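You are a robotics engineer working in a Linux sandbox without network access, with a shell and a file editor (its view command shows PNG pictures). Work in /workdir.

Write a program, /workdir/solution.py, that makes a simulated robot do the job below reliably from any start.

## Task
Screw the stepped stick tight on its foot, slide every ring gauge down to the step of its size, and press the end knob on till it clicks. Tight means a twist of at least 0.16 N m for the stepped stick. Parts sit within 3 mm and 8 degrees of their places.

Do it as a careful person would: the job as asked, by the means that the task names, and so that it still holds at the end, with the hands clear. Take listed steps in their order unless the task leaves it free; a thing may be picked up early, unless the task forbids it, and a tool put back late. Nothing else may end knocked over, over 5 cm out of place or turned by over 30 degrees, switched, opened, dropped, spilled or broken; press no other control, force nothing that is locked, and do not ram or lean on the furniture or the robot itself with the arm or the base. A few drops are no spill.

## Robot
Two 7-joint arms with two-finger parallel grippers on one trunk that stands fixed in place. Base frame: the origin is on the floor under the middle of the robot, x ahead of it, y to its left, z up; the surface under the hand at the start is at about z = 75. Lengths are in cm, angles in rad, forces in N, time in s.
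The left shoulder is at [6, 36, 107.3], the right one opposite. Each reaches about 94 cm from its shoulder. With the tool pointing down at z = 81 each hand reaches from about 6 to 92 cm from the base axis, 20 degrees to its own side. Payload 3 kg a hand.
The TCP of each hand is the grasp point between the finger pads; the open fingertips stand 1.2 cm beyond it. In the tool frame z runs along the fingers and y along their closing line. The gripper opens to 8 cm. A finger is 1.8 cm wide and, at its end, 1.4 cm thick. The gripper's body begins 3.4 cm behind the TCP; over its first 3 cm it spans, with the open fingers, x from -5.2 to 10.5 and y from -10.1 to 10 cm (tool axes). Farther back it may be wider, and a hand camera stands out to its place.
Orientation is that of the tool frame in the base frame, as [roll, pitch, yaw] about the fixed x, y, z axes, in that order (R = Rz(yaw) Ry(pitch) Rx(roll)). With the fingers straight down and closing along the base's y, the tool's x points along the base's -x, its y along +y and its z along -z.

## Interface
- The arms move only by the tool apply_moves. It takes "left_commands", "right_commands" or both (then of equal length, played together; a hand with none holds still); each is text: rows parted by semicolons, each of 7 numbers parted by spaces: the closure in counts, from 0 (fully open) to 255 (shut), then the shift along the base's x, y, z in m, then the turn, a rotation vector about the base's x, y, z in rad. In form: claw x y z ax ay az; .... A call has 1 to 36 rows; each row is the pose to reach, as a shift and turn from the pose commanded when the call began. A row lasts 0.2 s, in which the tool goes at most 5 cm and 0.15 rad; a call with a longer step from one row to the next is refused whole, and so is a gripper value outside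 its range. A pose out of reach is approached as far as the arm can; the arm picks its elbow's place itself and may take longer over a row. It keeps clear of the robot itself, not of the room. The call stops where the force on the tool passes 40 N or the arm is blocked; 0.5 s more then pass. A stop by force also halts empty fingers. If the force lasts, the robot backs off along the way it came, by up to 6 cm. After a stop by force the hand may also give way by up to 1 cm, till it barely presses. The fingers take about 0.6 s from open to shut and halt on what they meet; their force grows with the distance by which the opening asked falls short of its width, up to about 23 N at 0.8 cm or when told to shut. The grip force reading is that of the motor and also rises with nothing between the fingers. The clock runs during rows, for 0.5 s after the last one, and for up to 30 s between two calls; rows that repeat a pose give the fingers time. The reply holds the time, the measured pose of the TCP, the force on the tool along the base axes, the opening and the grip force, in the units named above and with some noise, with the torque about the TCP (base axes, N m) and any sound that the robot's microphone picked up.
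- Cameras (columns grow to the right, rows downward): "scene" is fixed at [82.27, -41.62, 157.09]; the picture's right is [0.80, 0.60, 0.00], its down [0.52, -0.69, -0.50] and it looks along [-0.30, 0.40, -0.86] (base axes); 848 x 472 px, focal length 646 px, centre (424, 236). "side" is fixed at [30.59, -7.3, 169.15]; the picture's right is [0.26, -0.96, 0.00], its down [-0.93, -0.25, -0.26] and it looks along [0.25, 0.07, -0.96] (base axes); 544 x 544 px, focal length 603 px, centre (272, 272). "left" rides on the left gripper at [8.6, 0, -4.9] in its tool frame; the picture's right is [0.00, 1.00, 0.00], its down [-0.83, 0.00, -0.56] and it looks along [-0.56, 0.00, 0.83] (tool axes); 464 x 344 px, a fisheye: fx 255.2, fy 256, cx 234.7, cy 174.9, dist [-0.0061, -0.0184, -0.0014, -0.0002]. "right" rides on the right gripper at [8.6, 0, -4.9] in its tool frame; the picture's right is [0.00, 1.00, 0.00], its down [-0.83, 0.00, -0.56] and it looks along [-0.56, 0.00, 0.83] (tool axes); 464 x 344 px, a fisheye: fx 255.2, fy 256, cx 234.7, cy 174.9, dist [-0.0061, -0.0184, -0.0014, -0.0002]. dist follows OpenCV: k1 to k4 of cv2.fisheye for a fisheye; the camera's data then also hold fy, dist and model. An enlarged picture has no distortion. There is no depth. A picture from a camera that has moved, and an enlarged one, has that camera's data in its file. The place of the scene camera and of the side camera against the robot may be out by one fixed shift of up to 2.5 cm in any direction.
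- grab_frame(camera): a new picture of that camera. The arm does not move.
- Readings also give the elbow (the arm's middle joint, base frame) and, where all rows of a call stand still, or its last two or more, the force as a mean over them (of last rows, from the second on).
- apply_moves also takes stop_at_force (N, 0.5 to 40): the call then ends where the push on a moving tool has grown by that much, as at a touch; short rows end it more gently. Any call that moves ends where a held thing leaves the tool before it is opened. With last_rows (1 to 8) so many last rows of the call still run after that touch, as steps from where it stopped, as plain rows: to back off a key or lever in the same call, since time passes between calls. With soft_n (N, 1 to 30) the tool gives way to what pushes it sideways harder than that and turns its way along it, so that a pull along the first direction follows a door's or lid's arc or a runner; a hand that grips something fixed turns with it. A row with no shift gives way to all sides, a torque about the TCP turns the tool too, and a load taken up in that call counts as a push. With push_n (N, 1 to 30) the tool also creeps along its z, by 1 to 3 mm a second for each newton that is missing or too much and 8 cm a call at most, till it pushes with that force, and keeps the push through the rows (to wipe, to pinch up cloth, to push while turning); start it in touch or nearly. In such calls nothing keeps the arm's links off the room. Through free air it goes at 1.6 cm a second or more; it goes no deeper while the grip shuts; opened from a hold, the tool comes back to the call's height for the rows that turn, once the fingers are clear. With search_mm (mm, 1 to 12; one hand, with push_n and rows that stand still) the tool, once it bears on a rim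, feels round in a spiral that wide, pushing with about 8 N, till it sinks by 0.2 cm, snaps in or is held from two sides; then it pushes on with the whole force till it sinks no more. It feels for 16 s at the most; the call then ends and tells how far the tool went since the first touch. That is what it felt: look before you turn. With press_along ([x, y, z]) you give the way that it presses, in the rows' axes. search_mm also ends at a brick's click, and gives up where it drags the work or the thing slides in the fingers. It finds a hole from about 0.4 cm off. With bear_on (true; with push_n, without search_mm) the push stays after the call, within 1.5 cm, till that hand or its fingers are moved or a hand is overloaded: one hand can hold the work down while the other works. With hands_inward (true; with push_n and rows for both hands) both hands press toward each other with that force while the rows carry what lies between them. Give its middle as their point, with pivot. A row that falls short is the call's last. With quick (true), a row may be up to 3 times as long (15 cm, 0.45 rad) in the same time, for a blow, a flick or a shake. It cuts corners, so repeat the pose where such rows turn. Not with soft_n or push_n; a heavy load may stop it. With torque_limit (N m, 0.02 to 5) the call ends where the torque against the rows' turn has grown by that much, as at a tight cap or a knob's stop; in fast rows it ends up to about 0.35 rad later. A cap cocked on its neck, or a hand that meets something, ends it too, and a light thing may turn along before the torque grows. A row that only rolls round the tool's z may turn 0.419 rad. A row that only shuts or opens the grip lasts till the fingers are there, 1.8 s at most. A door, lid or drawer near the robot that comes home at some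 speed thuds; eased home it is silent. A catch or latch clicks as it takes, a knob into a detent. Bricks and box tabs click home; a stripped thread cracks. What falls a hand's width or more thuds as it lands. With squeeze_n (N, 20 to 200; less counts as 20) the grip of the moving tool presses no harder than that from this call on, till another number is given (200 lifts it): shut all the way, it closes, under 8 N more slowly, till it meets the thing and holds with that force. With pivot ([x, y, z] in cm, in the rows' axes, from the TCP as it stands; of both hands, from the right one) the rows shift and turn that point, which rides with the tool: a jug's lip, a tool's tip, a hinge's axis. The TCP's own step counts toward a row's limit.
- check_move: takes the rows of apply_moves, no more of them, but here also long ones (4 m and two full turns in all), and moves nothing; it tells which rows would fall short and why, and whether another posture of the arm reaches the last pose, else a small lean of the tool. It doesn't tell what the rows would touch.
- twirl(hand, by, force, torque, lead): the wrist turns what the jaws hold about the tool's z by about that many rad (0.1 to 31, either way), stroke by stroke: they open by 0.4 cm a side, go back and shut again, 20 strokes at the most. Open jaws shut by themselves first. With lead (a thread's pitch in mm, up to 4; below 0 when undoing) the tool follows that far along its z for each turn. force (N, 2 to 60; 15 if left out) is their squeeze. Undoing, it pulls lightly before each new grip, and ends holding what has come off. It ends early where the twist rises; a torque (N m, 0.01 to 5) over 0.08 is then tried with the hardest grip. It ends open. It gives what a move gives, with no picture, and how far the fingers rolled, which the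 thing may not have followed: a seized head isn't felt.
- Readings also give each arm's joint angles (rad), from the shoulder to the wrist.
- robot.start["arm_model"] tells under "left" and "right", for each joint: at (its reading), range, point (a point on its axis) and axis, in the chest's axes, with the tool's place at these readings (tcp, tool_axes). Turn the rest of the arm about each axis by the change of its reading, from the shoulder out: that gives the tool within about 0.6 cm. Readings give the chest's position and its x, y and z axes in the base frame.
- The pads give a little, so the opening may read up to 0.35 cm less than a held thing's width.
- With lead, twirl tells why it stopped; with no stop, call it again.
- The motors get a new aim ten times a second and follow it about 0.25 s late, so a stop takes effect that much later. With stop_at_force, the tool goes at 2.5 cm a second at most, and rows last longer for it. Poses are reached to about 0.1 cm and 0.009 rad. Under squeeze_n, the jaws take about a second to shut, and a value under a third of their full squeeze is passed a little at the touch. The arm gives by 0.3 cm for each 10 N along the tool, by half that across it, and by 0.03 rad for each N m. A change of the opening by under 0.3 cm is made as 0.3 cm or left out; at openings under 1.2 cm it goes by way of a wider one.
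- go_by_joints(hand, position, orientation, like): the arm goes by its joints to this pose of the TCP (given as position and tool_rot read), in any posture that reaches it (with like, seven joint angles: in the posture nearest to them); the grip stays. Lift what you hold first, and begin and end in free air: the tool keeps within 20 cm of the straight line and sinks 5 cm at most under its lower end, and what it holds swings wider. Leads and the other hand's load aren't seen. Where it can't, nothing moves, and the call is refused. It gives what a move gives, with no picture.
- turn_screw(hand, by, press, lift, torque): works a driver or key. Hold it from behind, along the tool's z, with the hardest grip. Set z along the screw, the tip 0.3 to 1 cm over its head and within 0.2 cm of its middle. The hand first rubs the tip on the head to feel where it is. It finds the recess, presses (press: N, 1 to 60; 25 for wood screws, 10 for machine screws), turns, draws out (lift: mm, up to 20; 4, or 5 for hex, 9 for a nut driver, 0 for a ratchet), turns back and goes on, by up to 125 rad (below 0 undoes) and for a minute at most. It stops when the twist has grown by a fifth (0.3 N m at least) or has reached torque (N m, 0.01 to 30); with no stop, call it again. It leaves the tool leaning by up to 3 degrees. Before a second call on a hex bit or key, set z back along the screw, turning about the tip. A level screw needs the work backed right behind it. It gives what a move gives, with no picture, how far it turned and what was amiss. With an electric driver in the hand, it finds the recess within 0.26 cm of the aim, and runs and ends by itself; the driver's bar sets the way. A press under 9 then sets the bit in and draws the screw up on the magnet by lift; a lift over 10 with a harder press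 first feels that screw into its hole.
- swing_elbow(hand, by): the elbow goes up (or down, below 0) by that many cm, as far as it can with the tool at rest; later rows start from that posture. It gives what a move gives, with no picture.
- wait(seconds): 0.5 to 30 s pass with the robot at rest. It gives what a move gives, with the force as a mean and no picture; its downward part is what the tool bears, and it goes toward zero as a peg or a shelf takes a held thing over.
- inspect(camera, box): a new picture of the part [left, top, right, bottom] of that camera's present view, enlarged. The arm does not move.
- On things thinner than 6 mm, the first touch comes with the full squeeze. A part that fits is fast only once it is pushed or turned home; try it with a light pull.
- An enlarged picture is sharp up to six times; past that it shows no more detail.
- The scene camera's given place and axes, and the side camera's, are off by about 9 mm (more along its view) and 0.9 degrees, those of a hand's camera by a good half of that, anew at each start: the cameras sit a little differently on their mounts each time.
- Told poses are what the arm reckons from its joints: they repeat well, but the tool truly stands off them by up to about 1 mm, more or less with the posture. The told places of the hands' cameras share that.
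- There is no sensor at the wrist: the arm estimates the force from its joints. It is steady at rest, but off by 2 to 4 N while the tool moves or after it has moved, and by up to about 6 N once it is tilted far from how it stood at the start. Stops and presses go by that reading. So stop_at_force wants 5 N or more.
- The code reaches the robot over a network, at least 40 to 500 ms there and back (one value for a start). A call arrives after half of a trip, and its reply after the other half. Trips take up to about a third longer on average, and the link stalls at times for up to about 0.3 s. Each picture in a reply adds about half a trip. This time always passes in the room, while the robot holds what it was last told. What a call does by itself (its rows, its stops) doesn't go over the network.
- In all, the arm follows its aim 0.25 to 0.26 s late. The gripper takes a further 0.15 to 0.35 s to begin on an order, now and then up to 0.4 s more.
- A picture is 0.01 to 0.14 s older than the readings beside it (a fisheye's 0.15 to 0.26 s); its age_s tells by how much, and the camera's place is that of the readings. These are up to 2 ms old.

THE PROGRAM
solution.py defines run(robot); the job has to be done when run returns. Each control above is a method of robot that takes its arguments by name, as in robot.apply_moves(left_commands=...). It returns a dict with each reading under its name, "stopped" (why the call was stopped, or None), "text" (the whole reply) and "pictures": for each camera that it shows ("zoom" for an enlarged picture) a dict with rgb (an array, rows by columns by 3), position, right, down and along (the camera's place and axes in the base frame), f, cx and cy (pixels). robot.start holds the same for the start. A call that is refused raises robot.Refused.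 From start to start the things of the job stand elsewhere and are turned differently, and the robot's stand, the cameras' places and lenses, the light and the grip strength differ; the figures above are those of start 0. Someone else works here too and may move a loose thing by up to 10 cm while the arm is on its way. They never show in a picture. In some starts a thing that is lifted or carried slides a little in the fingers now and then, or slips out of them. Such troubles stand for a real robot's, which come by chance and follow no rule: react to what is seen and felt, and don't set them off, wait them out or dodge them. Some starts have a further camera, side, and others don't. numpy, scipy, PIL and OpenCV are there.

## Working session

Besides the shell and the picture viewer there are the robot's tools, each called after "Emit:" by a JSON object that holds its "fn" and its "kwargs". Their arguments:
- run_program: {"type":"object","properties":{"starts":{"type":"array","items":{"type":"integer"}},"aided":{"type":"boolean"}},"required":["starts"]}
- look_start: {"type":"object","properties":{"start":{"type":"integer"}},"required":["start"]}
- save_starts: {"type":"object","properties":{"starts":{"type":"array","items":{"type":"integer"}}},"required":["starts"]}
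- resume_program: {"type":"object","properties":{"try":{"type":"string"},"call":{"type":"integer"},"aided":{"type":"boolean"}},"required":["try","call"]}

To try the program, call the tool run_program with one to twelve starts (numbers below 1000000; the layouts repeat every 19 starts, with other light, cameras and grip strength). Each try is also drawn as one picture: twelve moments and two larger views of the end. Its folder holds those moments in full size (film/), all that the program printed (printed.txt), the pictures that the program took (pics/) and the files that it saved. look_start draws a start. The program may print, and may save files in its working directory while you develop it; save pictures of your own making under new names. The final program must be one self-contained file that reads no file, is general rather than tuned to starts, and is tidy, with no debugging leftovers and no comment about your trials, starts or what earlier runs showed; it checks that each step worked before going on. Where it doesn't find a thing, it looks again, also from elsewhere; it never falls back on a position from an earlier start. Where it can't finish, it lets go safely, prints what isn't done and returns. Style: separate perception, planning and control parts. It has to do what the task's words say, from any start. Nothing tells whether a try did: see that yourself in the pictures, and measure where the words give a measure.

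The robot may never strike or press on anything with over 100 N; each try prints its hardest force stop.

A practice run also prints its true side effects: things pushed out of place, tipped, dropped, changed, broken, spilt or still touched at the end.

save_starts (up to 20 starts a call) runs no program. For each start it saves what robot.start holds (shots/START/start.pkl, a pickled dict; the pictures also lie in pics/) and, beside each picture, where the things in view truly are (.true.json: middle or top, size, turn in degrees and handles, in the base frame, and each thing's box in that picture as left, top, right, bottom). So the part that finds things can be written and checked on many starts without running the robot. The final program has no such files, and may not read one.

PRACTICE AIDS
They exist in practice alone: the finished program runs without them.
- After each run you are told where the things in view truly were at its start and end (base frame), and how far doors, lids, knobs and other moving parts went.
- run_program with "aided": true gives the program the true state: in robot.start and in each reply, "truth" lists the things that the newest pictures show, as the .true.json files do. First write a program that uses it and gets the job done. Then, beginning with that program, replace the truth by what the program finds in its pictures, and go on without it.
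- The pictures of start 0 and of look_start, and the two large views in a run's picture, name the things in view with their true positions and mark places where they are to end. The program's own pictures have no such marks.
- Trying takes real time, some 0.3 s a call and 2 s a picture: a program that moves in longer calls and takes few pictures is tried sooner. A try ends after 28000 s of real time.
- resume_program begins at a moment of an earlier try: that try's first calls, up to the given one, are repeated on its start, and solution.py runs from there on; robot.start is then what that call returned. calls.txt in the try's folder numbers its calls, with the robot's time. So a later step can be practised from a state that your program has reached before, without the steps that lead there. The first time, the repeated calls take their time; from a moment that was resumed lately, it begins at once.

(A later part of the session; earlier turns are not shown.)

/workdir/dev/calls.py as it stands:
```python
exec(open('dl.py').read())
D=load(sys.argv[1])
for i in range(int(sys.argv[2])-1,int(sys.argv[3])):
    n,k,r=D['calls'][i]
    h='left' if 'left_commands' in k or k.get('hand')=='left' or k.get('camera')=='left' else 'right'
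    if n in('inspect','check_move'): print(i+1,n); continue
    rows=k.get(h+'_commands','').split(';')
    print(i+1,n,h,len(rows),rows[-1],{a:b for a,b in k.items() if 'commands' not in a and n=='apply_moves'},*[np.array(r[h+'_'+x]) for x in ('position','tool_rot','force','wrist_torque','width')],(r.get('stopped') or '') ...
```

```bash
cd /workdir/dev; cat p0_head.py p1_geom.py p2_parts.py; cat wrap.py; cat ev.sh; cat s7.py
```

```text
"""Assemble the gauge stand: screw on the stepped stick, slide the ring gauges down, press on the end knob.

The file has these parts: geometry, what is known of the parts and the gripper, perception, planning,
control, and the job itself. Lengths are in cm and angles in rad unless a name says otherwise.
"""
import contextlib
import functools
import itertools
from dataclasses import dataclass, field, replace

import cv2
import numpy as np
from scipy import ndimage
from scipy.spatial.transform import Rotation


# ======================================================================================================
# Geometry
# ======================================================================================================

UP = np.array([0.0, 0.0, 1.0])
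FINGERS_DOWN = np.diag([1.0, -1.0, -1.0])
STRETCHED_ELBOW = 0.55


def unit(v):
    v = np.asarray(v, float)
    return v / np.maximum(np.linalg.norm(v, axis=-1, keepdims=True), 1e-12)


def turn(vector):
    """Rotation matrix of a rotation vector."""
    return Rotation.from_rotvec(np.asarray(vector, float)).as_matrix()


def turn_vector(matrix):
    return Rotation.from_matrix(matrix).as_rotvec()


def turn_onto(a, b):
    """Shortest rotation that takes direction a onto direction b."""
    normal = np.cross(a, b)
    if np.linalg.norm(normal) < 1e-9:
        normal = across(a)[0]
    return turn(unit(normal) * angle_between(a, b))


def angle_between(a, b):
    return float(np.arctan2(np.linalg.norm(np.cross(a, b)), np.dot(a, b)))


def across(axis):
    """Two unit vectors square to the axis; the first is level."""
    first = np.cross(UP, axis)
    first = unit(first) if np.linalg.norm(first) > 1e-6 else np.array([1.0, 0.0, 0.0])
    return first, np.cross(axis, first)


def wrap(angle):
    return (angle + np.pi) % (2 * np.pi) - np.pi


def level(heading):
    return np.array([np.cos(heading), np.sin(heading), 0.0])


def tool_axes(heading, tilt):
    """Fingers down, camera toward the heading, then tilted so that the camera's side rises."""
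    return turn(np.multiply.outer(heading, UP)) @ FINGERS_DOWN @ turn(np.multiply.outer(tilt, [0.0, 1.0, 0.0]))


def all_pairs(first, second):
    """Every combination of two lists of degrees, as two arrays in rad."""
    return np.radians(np.array(list(itertools.product(first, second)), float).T)


@dataclass(frozen=True)
class Pose:
    p: np.ndarray
    R: np.ndarray

    def to_world(self, points):
        return np.asarray(points) @ self.R.T + self.p

    def to_local(self, points):
        return (np.asarray(points) - self.p) @ self.R

    def shifted(self, shift):
        return Pose(self.p + shift, self.R)

    def swing_and_twist(self):
        """The tool's lean from straight down (a level rotation vector) and its heading before that lean."""
        lean = turn_onto(-UP, self.R[:, 2])
        x = lean.T @ self.R[:, 0]
        return turn_vector(lean), float(np.arctan2(x[1], x[0]))


def poses_between(start, goal, laps=0, step=4.0, step_angle=0.13):
    """Evenly spaced poses after start up to goal; laps adds whole turns about the upright."""
    swing0, twist0 = start.swing_and_twist()
    swing1, twist1 = goal.swing_and_twist()
    twist = wrap(twist1 - twist0) + 2 * np.pi * laps
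    angle = np.linalg.norm(swing1 - swing0) + abs(twist)
    count = int(max(1, np.ceil(np.linalg.norm(goal.p - start.p) / step), np.ceil(angle / step_angle)))
    share = np.arange(1, count + 1)[:, None] / count
    axes = turn(swing0 + share * (swing1 - swing0)) @ turn((twist0 + share * twist) * UP) @ FINGERS_DOWN
    return [Pose(p, R) for p, R in zip(start.p + share * (goal.p - start.p), axes)]


class Kinematics:
    """One arm's joints, worked for many postures at a time."""

    def __init__(self, model, chest_position, chest_axes):
        chest = Pose(np.array(chest_position, float), np.array(chest_axes, float).T)
        self.rest = np.array(model["at"], float)
        self.low, self.high = np.array(model["range"], float).T
        self.points = chest.to_world(model["point"])
        self.axes = unit(np.array(model["axis"], float) @ chest.R.T)
        axes = Rotation.from_matrix(chest.R @ np.array(model["tool_axes"], float).T).as_matrix()
        self.tool = Pose(chest.to_world(model["tcp"]), axes)
        self.shoulder = self.points[0]
        self.cross = np.array([np.cross(axis, np.eye(3)).T for axis in self.axes])

    def forward(self, joints):
        """For N postures: the TCP, the tool's axes, and each joint's point and axis."""
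        delta = np.atleast_2d(joints) - self.rest
        R = np.broadcast_to(np.eye(3), (len(delta), 3, 3))
        shift = np.zeros((len(delta), 3))
        points, axes = np.empty((2, len(delta), 7, 3))
        for j, (point, axis, K) in enumerate(zip(self.points, self.axes, self.cross)):
            points[:, j], axes[:, j] = R @ point + shift, R @ axis
            angle = delta[:, j, None, None]
            R = R @ (np.eye(3) + np.sin(angle) * K + (1 - np.cos(angle)) * (K @ K))
            shift = points[:, j] - R @ point
        return R @ self.tool.p + shift, R @ self.tool.R, points, axes

    def solve(self, positions, rotations, seeds, rounds=12):
        """Postures near the seeds for N poses, and whether each is reached."""
        joints = np.array(np.broadcast_to(seeds, (len(positions), 7)))
        for _ in range(rounds + 1):
            tcp, R, points, axes = self.forward(joints)
            miss = np.hstack([(positions - tcp) / 30, turn_vector(rotations @ R.transpose(0, 2, 1))])
            size = np.linalg.norm(miss, axis=1)
            if size.max() < 1e-3:
                break
            J = np.concatenate([np.cross(axes, tcp[:, None] - points) / 30, axes], axis=2)
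            gain = np.linalg.solve(J.transpose(0, 2, 1) @ J + 2e-3 * np.eye(6), miss[..., None])
            step = (J @ gain)[..., 0]
            step *= np.minimum(1, 0.5 / np.maximum(np.abs(step).max(axis=1, keepdims=True), 1e-9))
            joints = np.clip(joints + step, self.low + 0.02, self.high - 0.02)
            joints[:, 3] = np.maximum(joints[:, 3], STRETCHED_ELBOW)
        return joints, size < 4e-3

    def slack(self, joints):
        """How far each posture is from a joint's end or a stretched elbow."""
        room = np.minimum(joints - self.low, self.high - joints).min(axis=-1)
        return np.minimum(room, joints[..., 3] - STRETCHED_ELBOW)

    def elbow_up(self, positions, rotations):
        """Postures with the elbow up for N poses, and whether each is reached."""
        wrist = positions - 20 * rotations[:, :, 2] - self.shoulder
        bearing = np.arctan2(wrist[:, 1], wrist[:, 0])
        seeds = np.tile([0.0, 0.5, 0.0, 1.7, 0.0, 1.1, 0.0], (len(positions), 1))
        seeds[:, 0] = bearing * np.sign(self.axes[0, 2])
        _, R, _, axes = self.forward(seeds)
        lean = np.cross(R[:, :, 2], rotations[:, :, 2])
        cosine = np.sum(R[:, :, 2] * rotations[:, :, 2], axis=1)
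        R = turn(unit(lean) * np.arccos(np.clip(cosine, -1, 1))[:, None]) @ R
        roll = np.arctan2(np.sum(R[:, :, 1] * rotations[:, :, 0], axis=1),
                          np.sum(R[:, :, 0] * rotations[:, :, 0], axis=1))
        middle = (self.low[6] + self.high[6]) / 2
        seeds[:, 6] = middle + wrap(roll * np.sign(self.axes[6] @ self.tool.R[:, 2]) - middle)
        return self.solve(positions, rotations, seeds, rounds=20)

    def swivelled(self, joints):
        """Postures close to this one that leave the tool where it is, the nearest to elbow up first."""
        tcp, R, _, _ = self.forward(joints)
        to_usual = (self.elbow_up(tcp, R)[0][0] - joints) * (1, 1, 1, 0, 0, 0, 0)
        seeds = joints + np.vstack([np.outer([1.0, 0.7, 0.4, 0.0], to_usual),
                                    np.outer([-0.3, 0.3, -0.6, 0.6, -0.9, 0.9], [1, 0, -1, 0, 0, 0, 0])])
        postures, reached = self.solve(tcp.repeat(len(seeds), axis=0), R.repeat(len(seeds), axis=0), seeds)
        sway = np.linalg.norm(self.forward((postures + joints) / 2)[0] - tcp, axis=1)
        close = reached & (sway < 6.0) & (np.abs(postures - joints).max(axis=1) < 1.4)
        return sorted(postures[close], key=lambda posture: np.linalg.norm((posture - joints - to_usual)[:3]))

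    def along(self, joints, path):
        """The postures along a path of poses, or None if the arm can't follow it."""
        postures = []
        for pose in path:
            joints, reached = self.solve(pose.p[None], pose.R[None], joints, rounds=6)
            if not reached[0]:
                return None
            postures.append(joints[0])
        return np.array(postures)


# ======================================================================================================
# What is known of the parts and the gripper
# ======================================================================================================

class Shape:
    """A turned shape, given by its profile as (height, radius) from its lower end.

    bore is the radius of a hole right through, grip the stretch of heights that the pads are to take,
    and seat the height on the stick at which its lower end belongs."""

    def __init__(self, name, profile, bore=0.0, grip=None, seat=None):
        self.name, self.bore, self.grip, self.seat = name, bore, grip, seat
        self.profile = np.array(profile, float)
        self.slabs = np.array([(a[0], b[0], a[1], b[1]) for a, b in zip(profile, profile[1:]) if b[0] > a[0]])
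        self.length = self.profile[-1, 0]
        self.radius = self.profile[:, 1].max()
        self.surface = self.points_apart(0.13)
        self.sparse_surface = self.points_apart(0.6)

    def radius_at(self, height):
        return float(np.interp(height, *self.profile.T))

    def height_at(self, radii):
        """How high the shape reaches at these distances from its axis."""
        heights = np.linspace(self.length, 0, 300)
        reach = np.maximum.accumulate(np.interp(heights, *self.profile.T))
        return np.append(heights, 0.0)[np.searchsorted(reach, radii)]

    def points_apart(self, spacing):
        corners = np.vstack([(0, self.bore), self.profile, (self.length, self.bore)])
        line = np.vstack([np.linspace(a, b, int(np.linalg.norm(b - a) / spacing) + 2)[1:]
                          for a, b in zip(corners, corners[1:])])
        return np.vstack([circle(radius, int(6.3 * radius / spacing) + 3) + UP * z for z, radius in line])


def circle(radius, count):
    angle = np.linspace(0, 2 * np.pi, count, endpoint=False)
    return radius * np.stack([np.cos(angle), np.sin(angle), 0 * angle], axis=1)


TABLE = 75.0
COLLAR, STEP, STEP_COUNT, RING_HEIGHT = 1.8, 1.6, 7, 0.9
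BOSS_TOP, STUD_TOP, THREAD_PITCH_MM = 1.6, 2.7, 1.25
BOARD_TOP, PEG_RADIUS = 1.0, 0.45
LEAFLET_TOP, LEAFLET_SLOPE = 27.0, 1.38

# The two wooden boards: their sides, the top of their pegs, and where pegs may stand whichever way round they lie.
BOARDS = [((16, 16), 1.6, [(x, y) for x in (-5.5, 0, 5.5) for y in (-5.5, 0, 5.5) if x or y]
           + [(-2.75, 0), (2.75, 0), (0, -2.75), (0, 2.75)]),
          ((8, 14), 2.0, [(0, -3.5), (0, 3.5)])]


def stick_profile():
    profile = [(0, 1.62), (0.08, 1.7), (COLLAR - 0.08, 1.7), (COLLAR, 1.62), (COLLAR, 1.165)]
    for k in range(STEP_COUNT):
        top, radius = COLLAR + STEP * (k + 1), 1.165 - 0.1 * k
        profile += [(top - 0.1, radius), (top, radius - 0.1)]
    return profile + [(13.0, 0.35), (13.8, 0.35), (13.9, 0.25)]


FOOT = Shape("foot", [(0, 4.8), (0.65, 4.8), (0.8, 4.65), (0.8, 2.1), (BOSS_TOP - 0.1, 2.1), (BOSS_TOP, 2.0),
                      (BOSS_TOP, 0.4), (STUD_TOP, 0.4)])
STICK = Shape("stepped stick", stick_profile(), grip=(12.05, 12.75), seat=0.0)
STICK_BALANCE = (3.9, 4.9)
KNOB = Shape("end knob", [(0, 0.95), (1.45, 0.95), (1.57, 0.92), (1.68, 0.82), (1.77, 0.67), (1.84, 0.48), (1.9, 0.1)],
             grip=(0.8, 1.45), seat=13.05)
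KNOB_GROOVE = 0.9
RINGS = [Shape(f"{colour} ring gauge", [(0, 1.47 - 0.1 * k), (RING_HEIGHT, 1.47 - 0.1 * k)], bore=1.2 - 0.1 * k,
               grip=(0.0, RING_HEIGHT), seat=COLLAR + STEP * k)
         for k, colour in enumerate(["blue", "orange", "green", "purple", "yellow", "red", "teal"])]
LOOSE = [STICK, *RINGS, KNOB]


def hull_points(sections, spacing):
    """Points on the skin of a body whose sections are rectangles (z, x from, x to, y from, y to)."""
    sections = np.array(sections, float)
    layers = np.vstack([np.linspace(a, b, int(np.abs(b - a).max() / spacing) + 2)
                        for a, b in zip(sections, sections[1:])])
    points = []
    for k, (z, x0, x1, y0, y1) in enumerate(layers):
        xs, ys = (np.linspace(a, b, 2 * int(abs(b - a) / spacing / 2 + 0.9) + 1) for a, b in ((x0, x1), (y0, y1)))
        points += [(x, y, z) for x in xs for y in ys if k == 0 or x in (x0, x1) or y in (y0, y1)]
    return np.unique(np.array(points), axis=0)


HAND_BODY = np.vstack([
    hull_points([(-3.4, -1.3, 1.3, -10, 10), (-4.7, -1.9, 1.9, -10, 10), (-8, -2.6, 2.6, -10, 10),
                 (-10, -3.1, 3.1, -10, 10)], 1.0),                                          # housing
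    hull_points([(-3.8, -5.2, -2.8, -1.8, 1.8), (-7.6, -5.2, -2.8, -1.8, 1.8)], 0.7),       # box at its back
    hull_points([(-3.3, 8.6, 9.3, -1.5, 1.5), (-5.3, 6.8, 10.6, -1.5, 1.5), (-7.3, 8, 8.8, -1.5, 1.5)], 0.7),
    hull_points([(-5.9, 7.4, 8.6, -0.6, 0.6), (-9.6, 2.0, 3.2, -0.6, 0.6)], 0.6),           # camera and its stalk
    *(circle(5.5, 30) - UP * depth for depth in np.arange(11.0, 28.0, 1.5))])               # wrist

# The radii of balls around the forearm, evenly spaced from the elbow to the wrist.
FOREARM = np.array([10.5, 8.5, 7.0, 6.0, 6.0, 6.0, 6.0, 5.5, 5.5])


@functools.lru_cache(maxsize=None)
def finger_points(opening, shut_to=None):
    """Points on both fingers at an opening, and on the way they go when they shut to a narrower one."""
    inner, outer = (shut_to or opening) / 2, opening / 2
    one = hull_points([(1.2, -0.7, 0.7, inner, outer + 1.4), (1.0, -0.9, 0.9, inner, outer + 1.4),
                       (-0.6, -0.9, 0.9, inner, outer + 1.5), (-2.0, -1.0, 1.0, inner + 1.0, outer + 2.6),
                       (-3.4, -1.0, 1.0, inner + 1.0, outer + 2.6)], 0.45)
    return np.vstack([one, one * (1, -1, 1)])


def on_pads(points):
    """Which points (tool frame) lie well within the pads, seen along the closing line."""
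    x, z = np.abs(points[..., 0]), np.abs(points[..., 2] - 0.3)
    return (x < 0.78) & (z < 0.78) & (x + z < 1.4)


# ---- dev wrapper (not part of the final program)
import pickle as _pk, time as _tm, sys as _sys, traceback as _tb
_run=run; STOP_ON_BLOCK=True
def run(robot):
    LOG=[]; T={t['name']:t for t in robot.start.get('truth',[]) or []}; NOW=[0.0]; N=[0]; ELB={'left':[],'right':[]}; EV=[]; CALLS=[]
    np.set_printoptions(precision=2,suppress=True,linewidth=250)
    def say(*a): print('%5.0f #%d'%(NOW[0],N[0]),*a)
    class R:
        Refused=robot.Refused; start=robot.start
        def __getattr__(s,n):
            def f(**k):
                r=getattr(robot,n)(**k); N[0]+=1
                CALLS.append((n,k,{a:b for a,b in r.items() if a not in('pictures','truth')}))
                if 't' in r:
                    NOW[0]=r['t']
                    for h in ELB: ELB[h].append(r[h+'_elbow'])
                for t in r.get('truth',[]) or []: T[t['name']]=t
                for cam,p in (r.get('pictures') or {}).items():
                    fr=_sys._getframe(3); tag=fr.f_code.co_name
                    if tag[0]=='<': tag=fr.f_back.f_code.co_name
                    LOG.append(dict({a:b for a,b in p.items() if a!='rgb'},png=cv2.imencode('.jpg',p['rgb'][:,:,::-1],[1,97])[1],cam=k.get('camera'),tag=tag,t=NOW[0],truth=r.get('truth')))
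                ex=[l for l in r['text'].split('\n') if l.startswith('heard')]
                if n=='twirl': ex=[l for l in r['text'].split('\n') if not l.startswith(('t:','left_','right_','chest'))]
                if (r.get('stopped') and 'as much as' not in r['stopped']) or ex: say('   ',n,r.get('stopped'),ex)
                if 'blocked' in (r.get('stopped') or ''):
                    say({a:np.array(b) for a,b in r.items() if a.endswith(('position','rot','angles','elbow','force'))})
                    if STOP_ON_BLOCK: raise KeyError('blocked')
                return r
            return f
    g=globals()
    def err(p):
        t=T.get(p.shape.name)
        return '' if t is None or 'truth' not in robot.start else ' err%s tilt %.0f/%s'%(p.middle-t['centre'],np.degrees(p.tilt),t['tilt'])
    def hook(name,show):
        f=g[name]
        def w(*a,**k):
            r=f(*a,**k); EV.append((name,len(LOG),NOW[0],[(x.shape.name,x.origin,x.axis) for x in (*a,*(r if isinstance(r,tuple) else ())) if isinstance(x,Part)],{h.hand:(h.mount.error,h.mount.offset,h.mount.cast) for h in JOB[0].arms}))
            say('  ',name,'p%d'%(len(LOG)-1),show(r,*a)); return r
        g[name]=w
    mv=lambda r,p,*a:'%s %.2f moved%s tilt %.1f%s'%(p.shape.name[:6],r[1],r[0].origin-p.origin,np.degrees(r[0].tilt),err(r[0]))
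    hook('find_again',mv); hook('find_in_hand',mv); hook('axis_as_seen',lambda r,*a:r)
    hook('stick_on_foot',lambda r,*a:r); hook('find_on_stick',lambda r,v,s,st:'%s %.2f over %.2f%s'%(s.name[:6],r[1],r[0].origin[2]-st.origin[2]-s.seat,err(r[0])))
    hook('has_turned',lambda r,a,b,s:(r,round(float(unit(ink_on_stick(a,s).ravel())@unit(ink_on_stick(b,s).ravel())),2)))
    hook('read_scene',lambda r,*a:'foot %s '%r.foot.origin+'; '.join('%s %s %.0f'%(s.name[:4],p.middle.round(1),np.degrees(p.tilt)) for s,p in r.loose.items())+' MISSING %s'%[s.name for s in LOOSE[len(r.stand):] if s not in r.loose])
    JOB=[None]
    def meth(cls,name,before=None,after=None):
        f=getattr(cls,name)
        def w(self,*a,**k):
            if cls is Job: JOB[0]=self
            if before and not (name=='take_posture' and self.pose.p[2]>117): say(name,before(self,*a,**k))
            r=f(self,*a,**k)
            if after: say('  ',name,after(self,r,*a,**k))
            return r
        setattr(cls,name,w)
    for n in ('survey','mount_stick','screw_stick','tighten_collar','put_on_knob','press_knob','recover'): meth(Job,n,lambda s:'')
    meth(Job,'slide_on_ring',lambda s,r:r.name); meth(Job,'lead_down',lambda s,r:r.name); meth(Job,'put_aside',lambda s,p:p.shape.name)
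    meth(Job,'calibrate',after=lambda s,r:[(a.mount.error,a.mount.offset) for a in s.arms])
    meth(Job,'take',after=lambda s,r,gs:r and '%s h%.0f t%.0f c%.1f w%.2f z%.2f'%(r.arm.hand,np.degrees(r.pose.swing_and_twist()[1]),np.degrees(held_tilt(r.held)),r.cost,r.arm.width,r.pose.p[2]))
    meth(Job,'straighten',after=lambda s,r,a:'%.0f'%elbow_astray(a)) if 0 else None
    meth(Arm,'take_posture',lambda s,j:'' if 0 else '%s %s -> %s at %s'%(s.hand,s.joints[:3],j[:3],s.pose.p.round(0)))
    f0=Arm.rise
    def rise(self,height,step=3.0,touch=None):
        z=self.pose.p[2]; r=f0(self,height,step,touch)
        if touch or -0.3<height<0: say('     down %.2f of %.2f'%(z-self.pose.p[2],-height),'TOUCH' if r else '','F',self.reading('force'),'' if not self.load or not JOB[0].scene else 'over %.2f'%(self.pose.to_world(self.load.origin)[2]-JOB[0].scene.place_of(self.load.shape).origin[2]))
        return r
    Arm.rise=rise
    meth(Arm,'feel_down',after=lambda s,r,f:[l for l in s.readings['text'].split('\n') if 'since the first' in l or l.startswith('stopped')])
    if STOP_ON_BLOCK:
        fin=Job.finish; Job.finish=lambda s: None if _sys.exc_info()[0] else fin(s)
    try: _run(R())
    except Exception: _tb.print_exc(file=_sys.stdout)
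    finally:
        _pk.dump(dict(log=LOG,ev=EV,calls=CALLS,start={k:v for k,v in robot.start.items()}),open('log.pkl','wb'))
        E={h:np.array(v) for h,v in ELB.items()}
        say('END pics',len(LOG),'cpu %.0f'%_tm.process_time(),'elbow ymax %.0f ymin %.0f zmin %.0f'%(E['left'][:,1].max(),E['right'][:,1].min(),min(e[:,2].min() for e in E.values())))
#!/bin/sh
# show setbacks with context
for r in "$@"; do echo "== $r"; grep -n -B${B:-3} -E 'Setback|heard: thud|force on|Traceback|Not done' /workdir/runs/$r/printed.txt | cut -c1-${W:-190}; grep -h 'MISSING \[.[a-z]' /workdir/runs/$r/printed.txt | sed 's/foot.*MISSING/MISSING/'; tail -1 /workdir/runs/$r/printed.txt; done
exec(open('dl.py').read())
import os
for run in sorted(os.listdir('/workdir/runs')):
    if run<'027': continue
    try: D=load(run)
    except Exception: continue
    last=D['start']
    for i,(n,k,r) in enumerate(D.get('calls',[])):
        if n=='go_by_joints':
            h=k['hand']; a=np.array(last[h+'_joint angles']); w=np.array(k['like']); b=np.array(r[h+'_joint angles'])
            e=np.abs(b-w).max()
            if e>0.12 or abs(a[1])<0.1: print(run,i+1,h,a[:3],w[:3],b[:3],'%.2f'%e,'%.1fs'%(r['t']-last['t']),[l for l in r['text'].split('\n') if not l.startswith(('t:','left_','right_','chest','left j','right j'))])
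        if 't' in r: last=r
```

```bash
cd /workdir/dev; python3 s7.py | cut -c1-260; ls ../runs | tail -12; cat ../runs/031_start45/printed.txt | cut -c1-220
```

```text
027_start30 544 right [ 2.22  0.85 -2.49] [ 0.   -0.63 -0.  ] [ 1.54 -0.4  -0.99] 1.54 4.1s ['the right forearm leant on something, up to 122 N', 'stops so far: 1', 'stopped (right hand): the arm was blocked (forearm on something outside); the commanded pose i
030_start49 80 right [ 0.83  0.03 -0.35] [0.25 0.03 0.23] [0.27 0.03 0.21] 0.02 1.8s []
031_start45 82 right [ 0.83  0.01 -0.37] [0.25 0.01 0.22] [ 0.83  0.01 -0.37] 0.58 1.9s []
029_start21
029_start29
029_start30
029_start34
030_start37
030_start38
030_start49
030_start53
031_start37
031_start42
031_start43
031_start45
    0 #0 survey 
   40 #32 take_posture right [ 0.38 -0.5  -0.16] -> [ 0.23 -0.5  -0.04] at [ 49. -29. 117.]
   94 #81 take_posture right [ 0.83  0.01 -0.37] -> [0.25 0.01 0.22] at [ 53. -12. 101.]
  100 #83     apply_moves stopped in row 8 (right hand): the arm was blocked (forearm on something outside); the commanded pose is now the measured one []
  100 #83 {'left_position': array([ 41.99,  35.94, 118.09]), 'left_tool_rot': array([ 3.14, -0.  , -3.14]), 'left_force': array([ 1.6, -1.4,  0.9]), 'left_grasp_force': array(0.1), 'left_joint angles': array([ 0.02, -0.6
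Traceback (most recent call last):
  File "solution.py", line 2327, in run
    try: _run(R())
         ~~~~^^^^^
  File "solution.py", line 2253, in run
    job.work()
    ~~~~~~~~^^
  File "solution.py", line 2231, in work
    step()
    ~~~~^^
  File "solution.py", line 2308, in w
    r=f(self,*a,**k)
  File "solution.py", line 1887, in survey
    self.calibrate()
    ~~~~~~~~~~~~~~^^
  File "solution.py", line 2308, in w
    r=f(self,*a,**k)
  File "solution.py", line 1866, in calibrate
    if self.reach(arm, pose):
       ~~~~~~~~~~^^^^^^^^^^^
  File "solution.py", line 1804, in reach
    self.park(other)
    ~~~~~~~~~^^^^^^^
  File "solution.py", line 1820, in park
    self.go(arm, [arm.parking])
    ~~~~~~~^^^^^^^^^^^^^^^^^^^^
  File "solution.py", line 1815, in go
    if not any(self.reach(arm, goal, poses_between(goal, goal.shifted(-then_down * UP))) for goal in goals):
           ~~~^^^^^^^^^^^^^^^^^^^^^^^^^^^^^^^^^^^^^^^^^^^^^^^^^^^^^^^^^^^^^^^^^^^^^^^^^^^^^^^^^^^^^^^^^^^^^
  File "solution.py", line 1815, in <genexpr>
    if not any(self.reach(arm, goal, poses_between(goal, goal.shifted(-then_down * UP))) for goal in goals):
               ~~~~~~~~~~^^^^^^^^^^^^^^^^^^^^^^^^^^^^^^^^^^^^^^^^^^^^^^^^^^^^^^^^^^^^^^^
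  File "solution.py", line 1809, in reach
    arm.follow(leg)
    ~~~~~~~~~~^^^^^
  File "solution.py", line 1700, in follow
    self.readings = self.call("apply_moves", **self.rows(leg + leg[-1:]), **options)
                    ~~~~~~~~~^^^^^^^^^^^^^^^^^^^^^^^^^^^^^^^^^^^^^^^^^^^^^^^^^^^^^^^
  File "solution.py", line 1669, in call
    reply = getattr(self.robot, control)(**arguments)
  File "solution.py", line 2284, in f
    if STOP_ON_BLOCK: raise KeyError('blocked')
                      ^^^^^^^^^^^^^^^^^^^^^^^^^
KeyError: 'blocked'
  100 #83 END pics 43 cpu 8 elbow ymax 36 ymin -43 zmin 122
```

```bash
cd /workdir/dev; cat t_legs.py; cat dl.py; cat ed.py; python3 calls.py 031_start45 76 84 | cut -c1-250
```

```text
from t_plan import *
np.set_printoptions(precision=2,suppress=True,linewidth=200)
def go(sc,arm,goal,beyond=(),tag='',load=None):
    rel=sc.relief(); cloud=hand_cloud(4.0,load); t=time.time()
    for n,path in enumerate(routes(arm.pose,goal,rel,cloud)):
        legs=plan_legs(arm,rel,cloud,path,beyond)
        if legs:
            j=arm.joints; out=''
            for post,leg in legs:
                if post is not None:
                    dev=np.linalg.norm(arm.kinematics.forward((j+post)/2)[0]-arm.kinematics.forward(j)[0])
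                    out=' [%s: cut %d/%d dj %.1f dev %.1f]'%(tag,len(legs[0][1]),len(path),post[0]-j[0],dev); j=post
                if leg: j=arm.kinematics.along(j,leg)[-1]
            setj(arm,j); return True,out+(' (%s route %d)'%(tag,n) if n>2 else '')
    return False,' NO-'+tag
def setj(arm,j):
    p,R,_,_=arm.kinematics.forward(j); arm.readings=dict(arm.readings)
    arm.readings.update({arm.hand+'_position':p[0],arm.hand+'_tool_rot':Rotation.from_matrix(R[0]).as_euler('xyz'),arm.hand+'_joint angles':j})
def first(sc,arm,goals,down,tag,load=None):
    for k,g in enumerate(goals):
        ok,o=go(sc,arm,g,poses_between(g,g.shifted(-down*UP)),tag,load)
        if ok: return o+(' (%s goal %d)'%(tag,k) if k else '')
    return ' NO-'+tag
def park(sc,arm):
    o=go(sc,arm,arm.parking,(),'park')[1]; j=arm.joints; setj(arm,next(swivels(arm.kinematics,sc.relief(),hand_cloud(4.0),j),j)); return o+(' PARKED%s'%arm.joints[:3] if abs(arm.joints[2])>0.2 else '')
def one(s):
    sc,arms=scene_of(s); line='%d'%s; t=time.time()
    for arm in arms:
        line+=park(sc,arm)
        for x,y,z in [(58, 19, 115), (52, 8, 113), (64, 27, 116)]:
            line+=go(sc,arm,Pose(np.array([x,arm.side*y,z],float),tool_axes(0.0,np.radians(24))),(),'st%d'%y)[1]; line+=park(sc,arm)
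        for k,p in enumerate(calibration_views(sc,arm)): line+=go(sc,arm,p,(),'cal%d'%k)[1]
        line+=park(sc,arm)
    del sc.loose[STICK]; sc.stand=[sc.place_of(STICK)]; last=None
    for sh in LOOSE[1:]:
        G=[g for g in plan_grasps(sc,arms,sc.loose[sh],best_tilt(sh))[:16] if can_be_seated(sc,g)]; n=sh.name[:3]
        if G and G[0].arm is last and elbow_astray(last)>9:
            a=elbow_astray(last); line+=go(sc,last,last.pose.shifted((105-last.pose.p[2])*UP),(),'up')[1]
            for _ in range(2): setj(last,next(swivels(last.kinematics,sc.relief(),hand_cloud(4.0),last.joints),last.joints))
            line+=' S%.0f>%.0f'%(a,elbow_astray(last))
        for k,g in enumerate(G):
            above=g.pose.shifted(4*UP); ok,o=go(sc,g.arm,above,poses_between(above,g.pose),n+'-take')
            if ok: break
        else: line+=' NOGRASP-'+n; del sc.loose[sh]; continue
        line+=o+(' (%s grasp %d)'%(n,k) if k else ''); arm=g.arm; del sc.loose[sh]
        if last and last is not arm: line+=park(sc,last)
        last=arm
        line+=first(sc,arm,plan_hovering(sc,arm,g.held,g.opening,1.8),entry_height(sc,sh)+1.8,n+'-hover',g.held)
        sc.stand.append(sc.place_of(sh)); line+=first(sc,arm,side_views(sc,arm),0,n+'-side')
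    return line+park(sc,last)+' %.0fs'%(time.time()-t)
if __name__=='__main__':
    for line in Pool(2).imap(one,[int(a) for a in sys.argv[1:]] or sorted(RUNS)): print(line)
import os; os.environ['OMP_NUM_THREADS']=os.environ['OPENBLAS_NUM_THREADS']='1'
import pickle,glob,sys,time
exec(''.join(open('/workdir/dev/'+f).read() for f in sorted(glob.glob('p[0-8]_*.py',root_dir='/workdir/dev'))))
np.set_printoptions(precision=2,suppress=True,linewidth=220); cv2.setNumThreads(1)
SH={s.name:s for s in [FOOT,*LOOSE]}
def load(run): return pickle.load(open(f'/workdir/runs/{run}/log.pkl','rb'))
def mounts(ev):
    M={}
    for h,(e,o,c) in ev[4].items(): M[h]=Mount(); M[h].error,M[h].offset,M[h].cast=e,o,c
    return M
def view(D,i,M):
    p=D['log'][i]; return View(np.ascontiguousarray(cv2.imdecode(p['png'],1)[:,:,::-1]),camera_pose(p),p['f'],(p['cx'],p['cy']),M[p['cam']])
def parts(ev): return [Part(SH[n],o,a) for n,o,a in ev[3]]
def truth(D,i): return {t['name']:t for t in D['log'][i]['truth'] or []}
def draw(view,part,im=None,col=(0,255,0),r=8):
    im=np.ascontiguousarray(np.clip(view.rgb[:,:,::-1],0,255).astype(np.uint8)) if im is None else im
    pts,_=expected_edges(part,view.pose.p)
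    for u in view.project(pts):
        if abs(u).max()<3000: cv2.circle(im,(int(round(u[0]*16)),int(round(u[1]*16))),r,col,-1,cv2.LINE_AA,4)
    return im
def sheet(ims,size=500,labels=None):
    out=[]
    for k,im in enumerate(ims):
        s=size/max(im.shape[:2]); im=cv2.resize(im,None,fx=s,fy=s,interpolation=cv2.INTER_AREA if s<1 else cv2.INTER_LINEAR)
        c=np.zeros((size,size,3),np.uint8); c[:im.shape[0],:im.shape[1]]=im
        if labels: cv2.putText(c,str(labels[k]),(4,14),0,0.5,(0,255,255),1)
        out.append(c)
    n=max(1,1500//size)
    while len(out)%n and len(out)>n: out.append(np.zeros_like(out[0]))
    cv2.imwrite('/workdir/tmp/sheet.png',np.vstack([np.hstack(out[k:k+n]) for k in range(0,len(out),n)]))
def sub(fn,a,b):
    s=open(fn).read(); assert s.count(a)==1,(fn,a,s.count(a)); open(fn,'w').write(s.replace(a,b))
def between(fn,a,b,new):
    "replace from the start of a up to the start of b (None: end)"
    s=open(fn).read(); assert s.count(a)==1,(fn,a,s.count(a)); i=s.index(a); j=len(s) if b is None else s.index(b,i+1)
    open(fn,'w').write(s[:i]+new+s[j:])
76 check_move
77 apply_moves right 10 0 -0.04937 -0.08557 0.07207 -0.00359 -0.00500 -0.00158 {} [57.49 -3.24 94.81] [3.14 0.01 3.13] [-0.6 -0.2 -1.1] [ 0.09 -0.13 -0.03] 8.0 
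78 wait right 1  {} [57.49 -3.24 94.8 ] [3.14 0.01 3.13] [-0.6 -0.3 -1.1] [ 0.1  -0.14 -0.04] 8.0 
79 inspect
80 check_move
81 apply_moves right 7 0 -0.04273 -0.09037 0.06400 -0.00044 0.00138 0.00182 {} [ 53.2 -12.3 101.2] [-3.14  0.   -3.14] [-0.4  0.   0.8] [ 0.1  -0.06  0.1 ] 8.0 
82 go_by_joints right 1  {} [ 53.2  -12.26 101.18] [-3.14  0.   -3.14] [-0.4  0.   0.8] [ 0.08 -0.04  0.09] 8.0 
83 apply_moves right 14 0 -0.11200 -0.23740 0.16820 0.00159 0.00300 -0.00359 {} [ 46.08 -27.08 111.43] [-3.13  0.   -3.14] [0.4 0.3 1.2] [-0.06  0.   -0.06] 8.0 stopped in row 8 (right hand): the arm wTraceback (most recent call last):
  File "/workdir/dev/calls.py", line 4, in <module>
    n,k,r=D['calls'][i]
          ~~~~~~~~~~^^^
IndexError: list index out of range
```

```bash
cd /workdir/dev; cat p6_relief.py p6_scene.py
```

```text
# ======================================================================================================
# Perception: how high things stand on the table
# ======================================================================================================

class Relief:
    """How high things reach above the table, cell by cell. The stand's upright parts keep their exact shape."""

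    grid = Grid(5)
    WALL = 150.0

    def __init__(self, heights, stand=()):
        self.heights, self.stand, self.widened = heights, stand, {}

    def cells_of(self, points):
        cells = np.clip(np.rint(self.grid.pixel_of(points)).astype(int), 0, np.array(self.grid.shape[::-1]) - 1)
        return cells[..., 1], cells[..., 0]

    def with_parts(self, parts, stand=()):
        heights = self.heights.copy()
        for part in parts:
            points = part.frame.to_world(part.shape.surface)
            np.maximum.at(heights, self.cells_of(points), points[:, 2] - TABLE)
        return Relief(heights, stand)

    def within(self, margin):
        """For each cell the greatest height within a margin of it."""
        if margin not in self.widened:
            self.widened[margin] = cv2.dilate(self.heights, self.grid.disc(margin))
        return self.widened[margin]

    def top_under(self, points, margin, off_stand=None):
        """The z of the highest thing within a margin of each point; the stand may have a margin of its own."""
        top = TABLE + self.within(margin)[self.cells_of(points)]
        if self.stand:
            distance = np.linalg.norm((points - self.stand[0].origin)[..., :2], axis=-1) - (off_stand or margin)
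            for part in self.stand:
                near = distance < part.shape.radius
                top[near] = np.maximum(top[near], part.origin[2] + part.shape.height_at(distance[near]))
        return top

    def lowest(self, places, rotations, cloud, margin, off_stand=None):
        """For N tool poses the lowest z of the TCP at which a cloud of points (tool frame) clears everything."""
        offsets = cloud.astype(np.float32) @ np.swapaxes(rotations, -1, -2).astype(np.float32)
        points = offsets + np.asarray(places, np.float32)[..., None, :]
        return np.max(self.top_under(points, margin, off_stand) - offsets[..., 2], axis=-1)


def unseen_relief(half_width):
    """What may be there before the first look: things higher than a leaflet, between two walls."""
    beside = np.abs(Relief.grid.points()[..., 1]) > half_width
    return Relief(np.where(beside, Relief.WALL, LEAFLET_TOP + 6).astype(np.float32))


def outside_board(points, sides):
    """How far points (in a board's own frame) lie outside its outline."""
    return np.max(np.abs(points[..., :2]) - np.array(sides) / 2, axis=-1)


def board_heights(overviews):
    """The heights of the boards, which are found as rectangles of lighter wood."""
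    grid = Relief.grid
    tops = grid.points(BOARD_TOP)
    light = np.min([sample(np.where(looks_wooden(o) > 0.5, np.clip(lightness(o), 0.8, 2.0), 9).astype(np.float32),
                           o.pixel_of(tops)) for o in overviews], axis=0)
    light = np.log(np.where(light > 2.0, 1.0, light))
    around = grid.point_at(np.moveaxis(np.mgrid[-65:66, -65:66][::-1], 0, -1)) - grid.point_at([0, 0])
    heights = np.zeros(grid.shape, np.float32)
    for sides, peg_top, pegs in BOARDS:
        finds = []
        for angle in np.radians(np.arange(0, 90 if sides[0] == sides[1] else 180, 1.5)):
            outside = outside_board(around @ turn(angle * UP), sides)
            edge = -np.clip(outside / 0.15, -1, 1) * (np.abs(outside) < 0.8)
            edge = np.where(edge > 0, edge / edge[edge > 0].sum(), edge / -edge[edge < 0].sum())
            _, score, _, pixel = cv2.minMaxLoc(cv2.filter2D(light, -1, edge.astype(np.float32)))
            finds.append((Pose(grid.point_at(pixel), turn(angle * UP)), score))
        pose, score = best_of(finds)
        if score > 0.2:
            local = pose.to_local(tops)[..., :2]
            board = outside_board(local, sides) < 0.05
            on_peg = np.linalg.norm(local[board][:, None] - pegs, axis=-1).min(axis=1) < PEG_RADIUS + 0.05
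            heights[board], light[board] = np.where(on_peg, peg_top, BOARD_TOP), 0.0
    return heights


def free_of_clutter(overview, parts):
    """Where the overview shows the table, a board or one of the parts."""
    grid, known = overview.grid, np.zeros(overview.grid.shape, np.uint8)
    for part in parts:
        pixels = overview.pixel_of(part.frame.to_world(part.shape.sparse_surface))
        cv2.fillConvexPoly(known, cv2.convexHull(np.rint(pixels).astype(np.int32)), 1)
    near_table = dilated(on_table(overview), grid.disc(0.3))
    free = near_table & ((looks_wooden(overview) > 0.5) | dilated(known, grid.disc(0.6)))
    return eroded(dilated(free, grid.disc(0.5)), grid.disc(0.5))


def clutter_heights(overviews, parts):
    """How high all else may be: up to where the table was seen through the air above it.

    Small things are not much higher than wide, and what hides all the table behind it leans back like a leaflet."""
    grid = Relief.grid
    masks = [free_of_clutter(overview, parts).astype(np.float32) for overview in overviews]
    heights = np.full(grid.shape, LEAFLET_TOP, np.float32)
    for height in (20, 15, 12, 10, 8, 7, 6, 5, 4, 3, 2, 1, 0):
        points = grid.points(height)
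        for overview, mask in zip(overviews, masks):
            pixels = overview.pixel_of(points)
            inside = np.all((pixels >= 0) & (pixels < mask.shape[::-1]), axis=-1)
            heights[inside & (sample(mask, pixels) > 0.5)] = height
    bare = heights == 0
    half_width = cv2.dilate(ndimage.distance_transform_edt(~bare).astype(np.float32), grid.disc(4)) / grid.scale
    behind = np.cumsum(bare[::-1], axis=0)[::-1] == 0
    leaning_back = 0.3 + LEAFLET_SLOPE * np.cumsum(behind, axis=0) / grid.scale
    leaning_back = cv2.dilate(leaning_back.astype(np.float32), np.ones((1, 2 * grid.scale + 1)))
    heights = np.minimum(heights, np.where(behind, leaning_back, 3.2 * half_width))
    heights[np.cumsum(bare, axis=0) == 0] = 0
    heights[:, bare.sum(axis=0) < 8 * grid.scale] = Relief.WALL
    return heights

# ======================================================================================================
# Perception: the whole scene, and checks on the stand
# ======================================================================================================

@dataclass
class Scene:
    """What is where: the foot, the fixed ground, the loose parts by shape, and the parts on the stand."""
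    foot: Part
    ground: Relief
    loose: dict
    stand: list

    def place_of(self, shape):
        return Part(shape, self.foot.at(BOSS_TOP + shape.seat), UP)

    def parts(self, *without):
        return [part for part in (self.foot, *self.stand, *self.loose.values()) if part.shape not in without]

    def relief(self, *without):
        return self.ground.with_parts([part for part in self.loose.values() if part.shape not in without],
                                      [part for part in self.stand if part.shape not in without])

    def over_seat(self, shape):
        """How far over its place a part is on the stand; infinite if it is not there."""
        return min((part.origin[2] - self.place_of(shape).origin[2] for part in self.stand if part.shape is shape),
                   default=np.inf)

    def off_foot(self, part):
        """How far a part's middle is from the foot's axis."""
        return float(np.linalg.norm((part.middle - self.foot.origin)[:2]))


CLOSE_IN = (0.6, 0.35, 0.2, 0.12, 0.08, 0.05)


def least_share(shape):
    """How well a part must fit its pictures to count as found."""
    return {STICK: 0.27, KNOB: 0.35}.get(shape, 0.33)


def overlaps(part, other):
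    """Whether a part's middle lies within another part, or in its bore."""
    x, y, z = other.frame.to_local(part.middle)
    return -0.4 < z < other.shape.length + 0.4 and np.hypot(x, y) < other.shape.radius_at(z) + 0.3


def read_scene(stations, foot, stand):
    """The scene from the pictures of each station, given the foot and what is on it."""
    overviews = [Overview(views) for views, _ in stations]
    views = [view for pictures in stations for view in itertools.chain(*pictures)]
    ground = Relief(board_heights(overviews)).with_parts([foot])
    loose = {}
    for shape in LOOSE[len(stand):]:
        known = [*stand, *loose.values()]
        roughs = [rough for overview in overviews for rough in guess(overview, shape, foot)
                  if shape is not KNOB or not any(overlaps(rough, other) for other in known)]
        part, share = locate(roughs, views, ground, [foot, *known])
        if share > least_share(shape):
            loose[shape] = part
    clutter = clutter_heights(overviews, [foot, *stand, *loose.values()])
    return Scene(foot, Relief(np.maximum(ground.heights, clutter)), loose, stand)


def rough_scene(stations):
    """The foot's rough place and a cautious relief, from cameras whose errors aren't known yet; or None."""
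    overviews = [Overview(views) for views, _ in stations]
    foot = guess_foot(overviews)
    if foot is None:
        return None
    roughs = [rough for overview in overviews for shape in LOOSE for rough in guess(overview, shape, foot)[:1]]
    return Scene(foot, Relief(np.maximum(clutter_heights(overviews, [foot, *roughs]), 3.5)), {}, [])


def find_again(part, view, others):
    """A loose part fitted to a close view, and how well it fits."""
    if part.shape is STICK and part.lies:
        return settle_stick(part, [view], others)
    ways = [part, *other_ways_to_lie(part)] if part.shape is KNOB else [part]
    fits = [settle(way, [view], others, (1, 1, 0.05, 0.3, 0.1) if way.tilt else LEVEL) for way in ways]
    part, share = max(fits, key=lambda fit: fit[1] + 0.05 * (fit[0].axis @ part.axis > 0.9))
    return out_of_table(part), share


def find_in_hand(part, views, closing):
    """A held part fitted to views from that hand's camera, and how well it fits.

    It may have slid between the pads, or swung about their closing line."""
    grip, lean, fits = np.mean(part.shape.grip), 0.1 if part.shape is KNOB else 0.3, []
    for swing in (0.0, 0.1, -0.1, 0.2, -0.2, 0.3, -0.3, 0.42, -0.42):
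        axis = turn(swing * closing) @ part.axis
        fits += [fit_part(Part(part.shape, part.at(grip) - (grip + slide) * axis, axis), views, CLOSE_IN,
                          (0.5, 0.5, 0.5, lean, lean)) for slide in (0.0, 0.4)]
        if best_of(fits)[1] > 0.58:
            break
    return best_of(fits)


def axis_as_seen(top, views, others):
    """How far sideways the foot or the mounted stick shows from where it is known to be."""
    seen, share = fit_part(top, views, CLOSE_IN[2:], (0.15, 0.15, 0, 0, 0), others)
    shift = seen.origin - top.origin
    return shift if share > 0.15 and np.linalg.norm(shift) < 0.35 else np.zeros(3)


def stick_on_foot(view, scene):
    """How far over its place a side view shows the stick standing on the foot; or None."""
    place = scene.place_of(STICK)
    stick, share = best_of(fit_part(rough, [view], CLOSE_IN[1:4], (0, 0, 0.4, 0.05, 0.05))
                           for rough in (place, replace(place, origin=place.at(0.5))))
    return stick.origin[2] - place.origin[2] if share > least_share(STICK) else None


def facing(part, view, angles):
    """Level directions at these angles from the one that leads from an upright part to the camera."""
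    return turn(np.outer(angles, UP)) @ unit((view.pose.p - part.origin) * (1, 1, 0))


def find_on_stick(view, shape, stick):
    """A ring or the knob fitted to a side view of the upright stick that it may be on, and how well it fits."""
    heights = np.arange(shape.seat - 0.8, STICK.length + 1.0, 0.05)
    skin = stick.at(heights[:, None, None]) + shape.radius * facing(stick, view, np.linspace(-0.9, 0.9, 13))
    like = looks_dark(view) if shape is KNOB else has_tint_of(view, shape)
    lower_edge = np.concatenate([np.full(6, -0.5 / 6), np.full(14, 1 / 14)])
    score = np.correlate(sample(like, view.project(skin)).mean(axis=1), lower_edge)
    rough, lean = Part(shape, stick.at(heights[score.argmax() + 6]), UP), 0.1 if shape.bore else 0.0
    if score.max() < 0.3:
        return rough, 0.0
    return fit_part(rough, [view], CLOSE_IN[1:5], (0.05, 0.05, 0.4, lean, lean), [stick])


def ink_on_stick(view, stick):
    """The printed numbers on the side of the upright stick that faces the camera, unrolled."""
    heights = COLLAR + np.add.outer(STEP * np.arange(4), np.arange(0.3, STEP - 0.15, 0.03))
    radii = np.interp(heights, *STICK.profile.T)[..., None, None]
    pixels = view.project(stick.at(heights[..., None, None]) + radii * facing(stick, view, np.linspace(-1.1, 1.1, 90)))
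    light = np.log(sample(lightness(view), pixels) + 0.05)
    ink = np.clip(ndimage.grey_closing(light, (1, 13, 13)) - light - 0.15, 0, 0.5) * view.inside(pixels)
    return ndimage.gaussian_filter(ink, (0, 3, 2))


def has_turned(before, after, stick):
    """Whether the numbers on the stick have moved between two views from the same place."""
    first, second = (ink_on_stick(view, stick).ravel() for view in (before, after))
    return unit(first) @ unit(second) < 0.75
```

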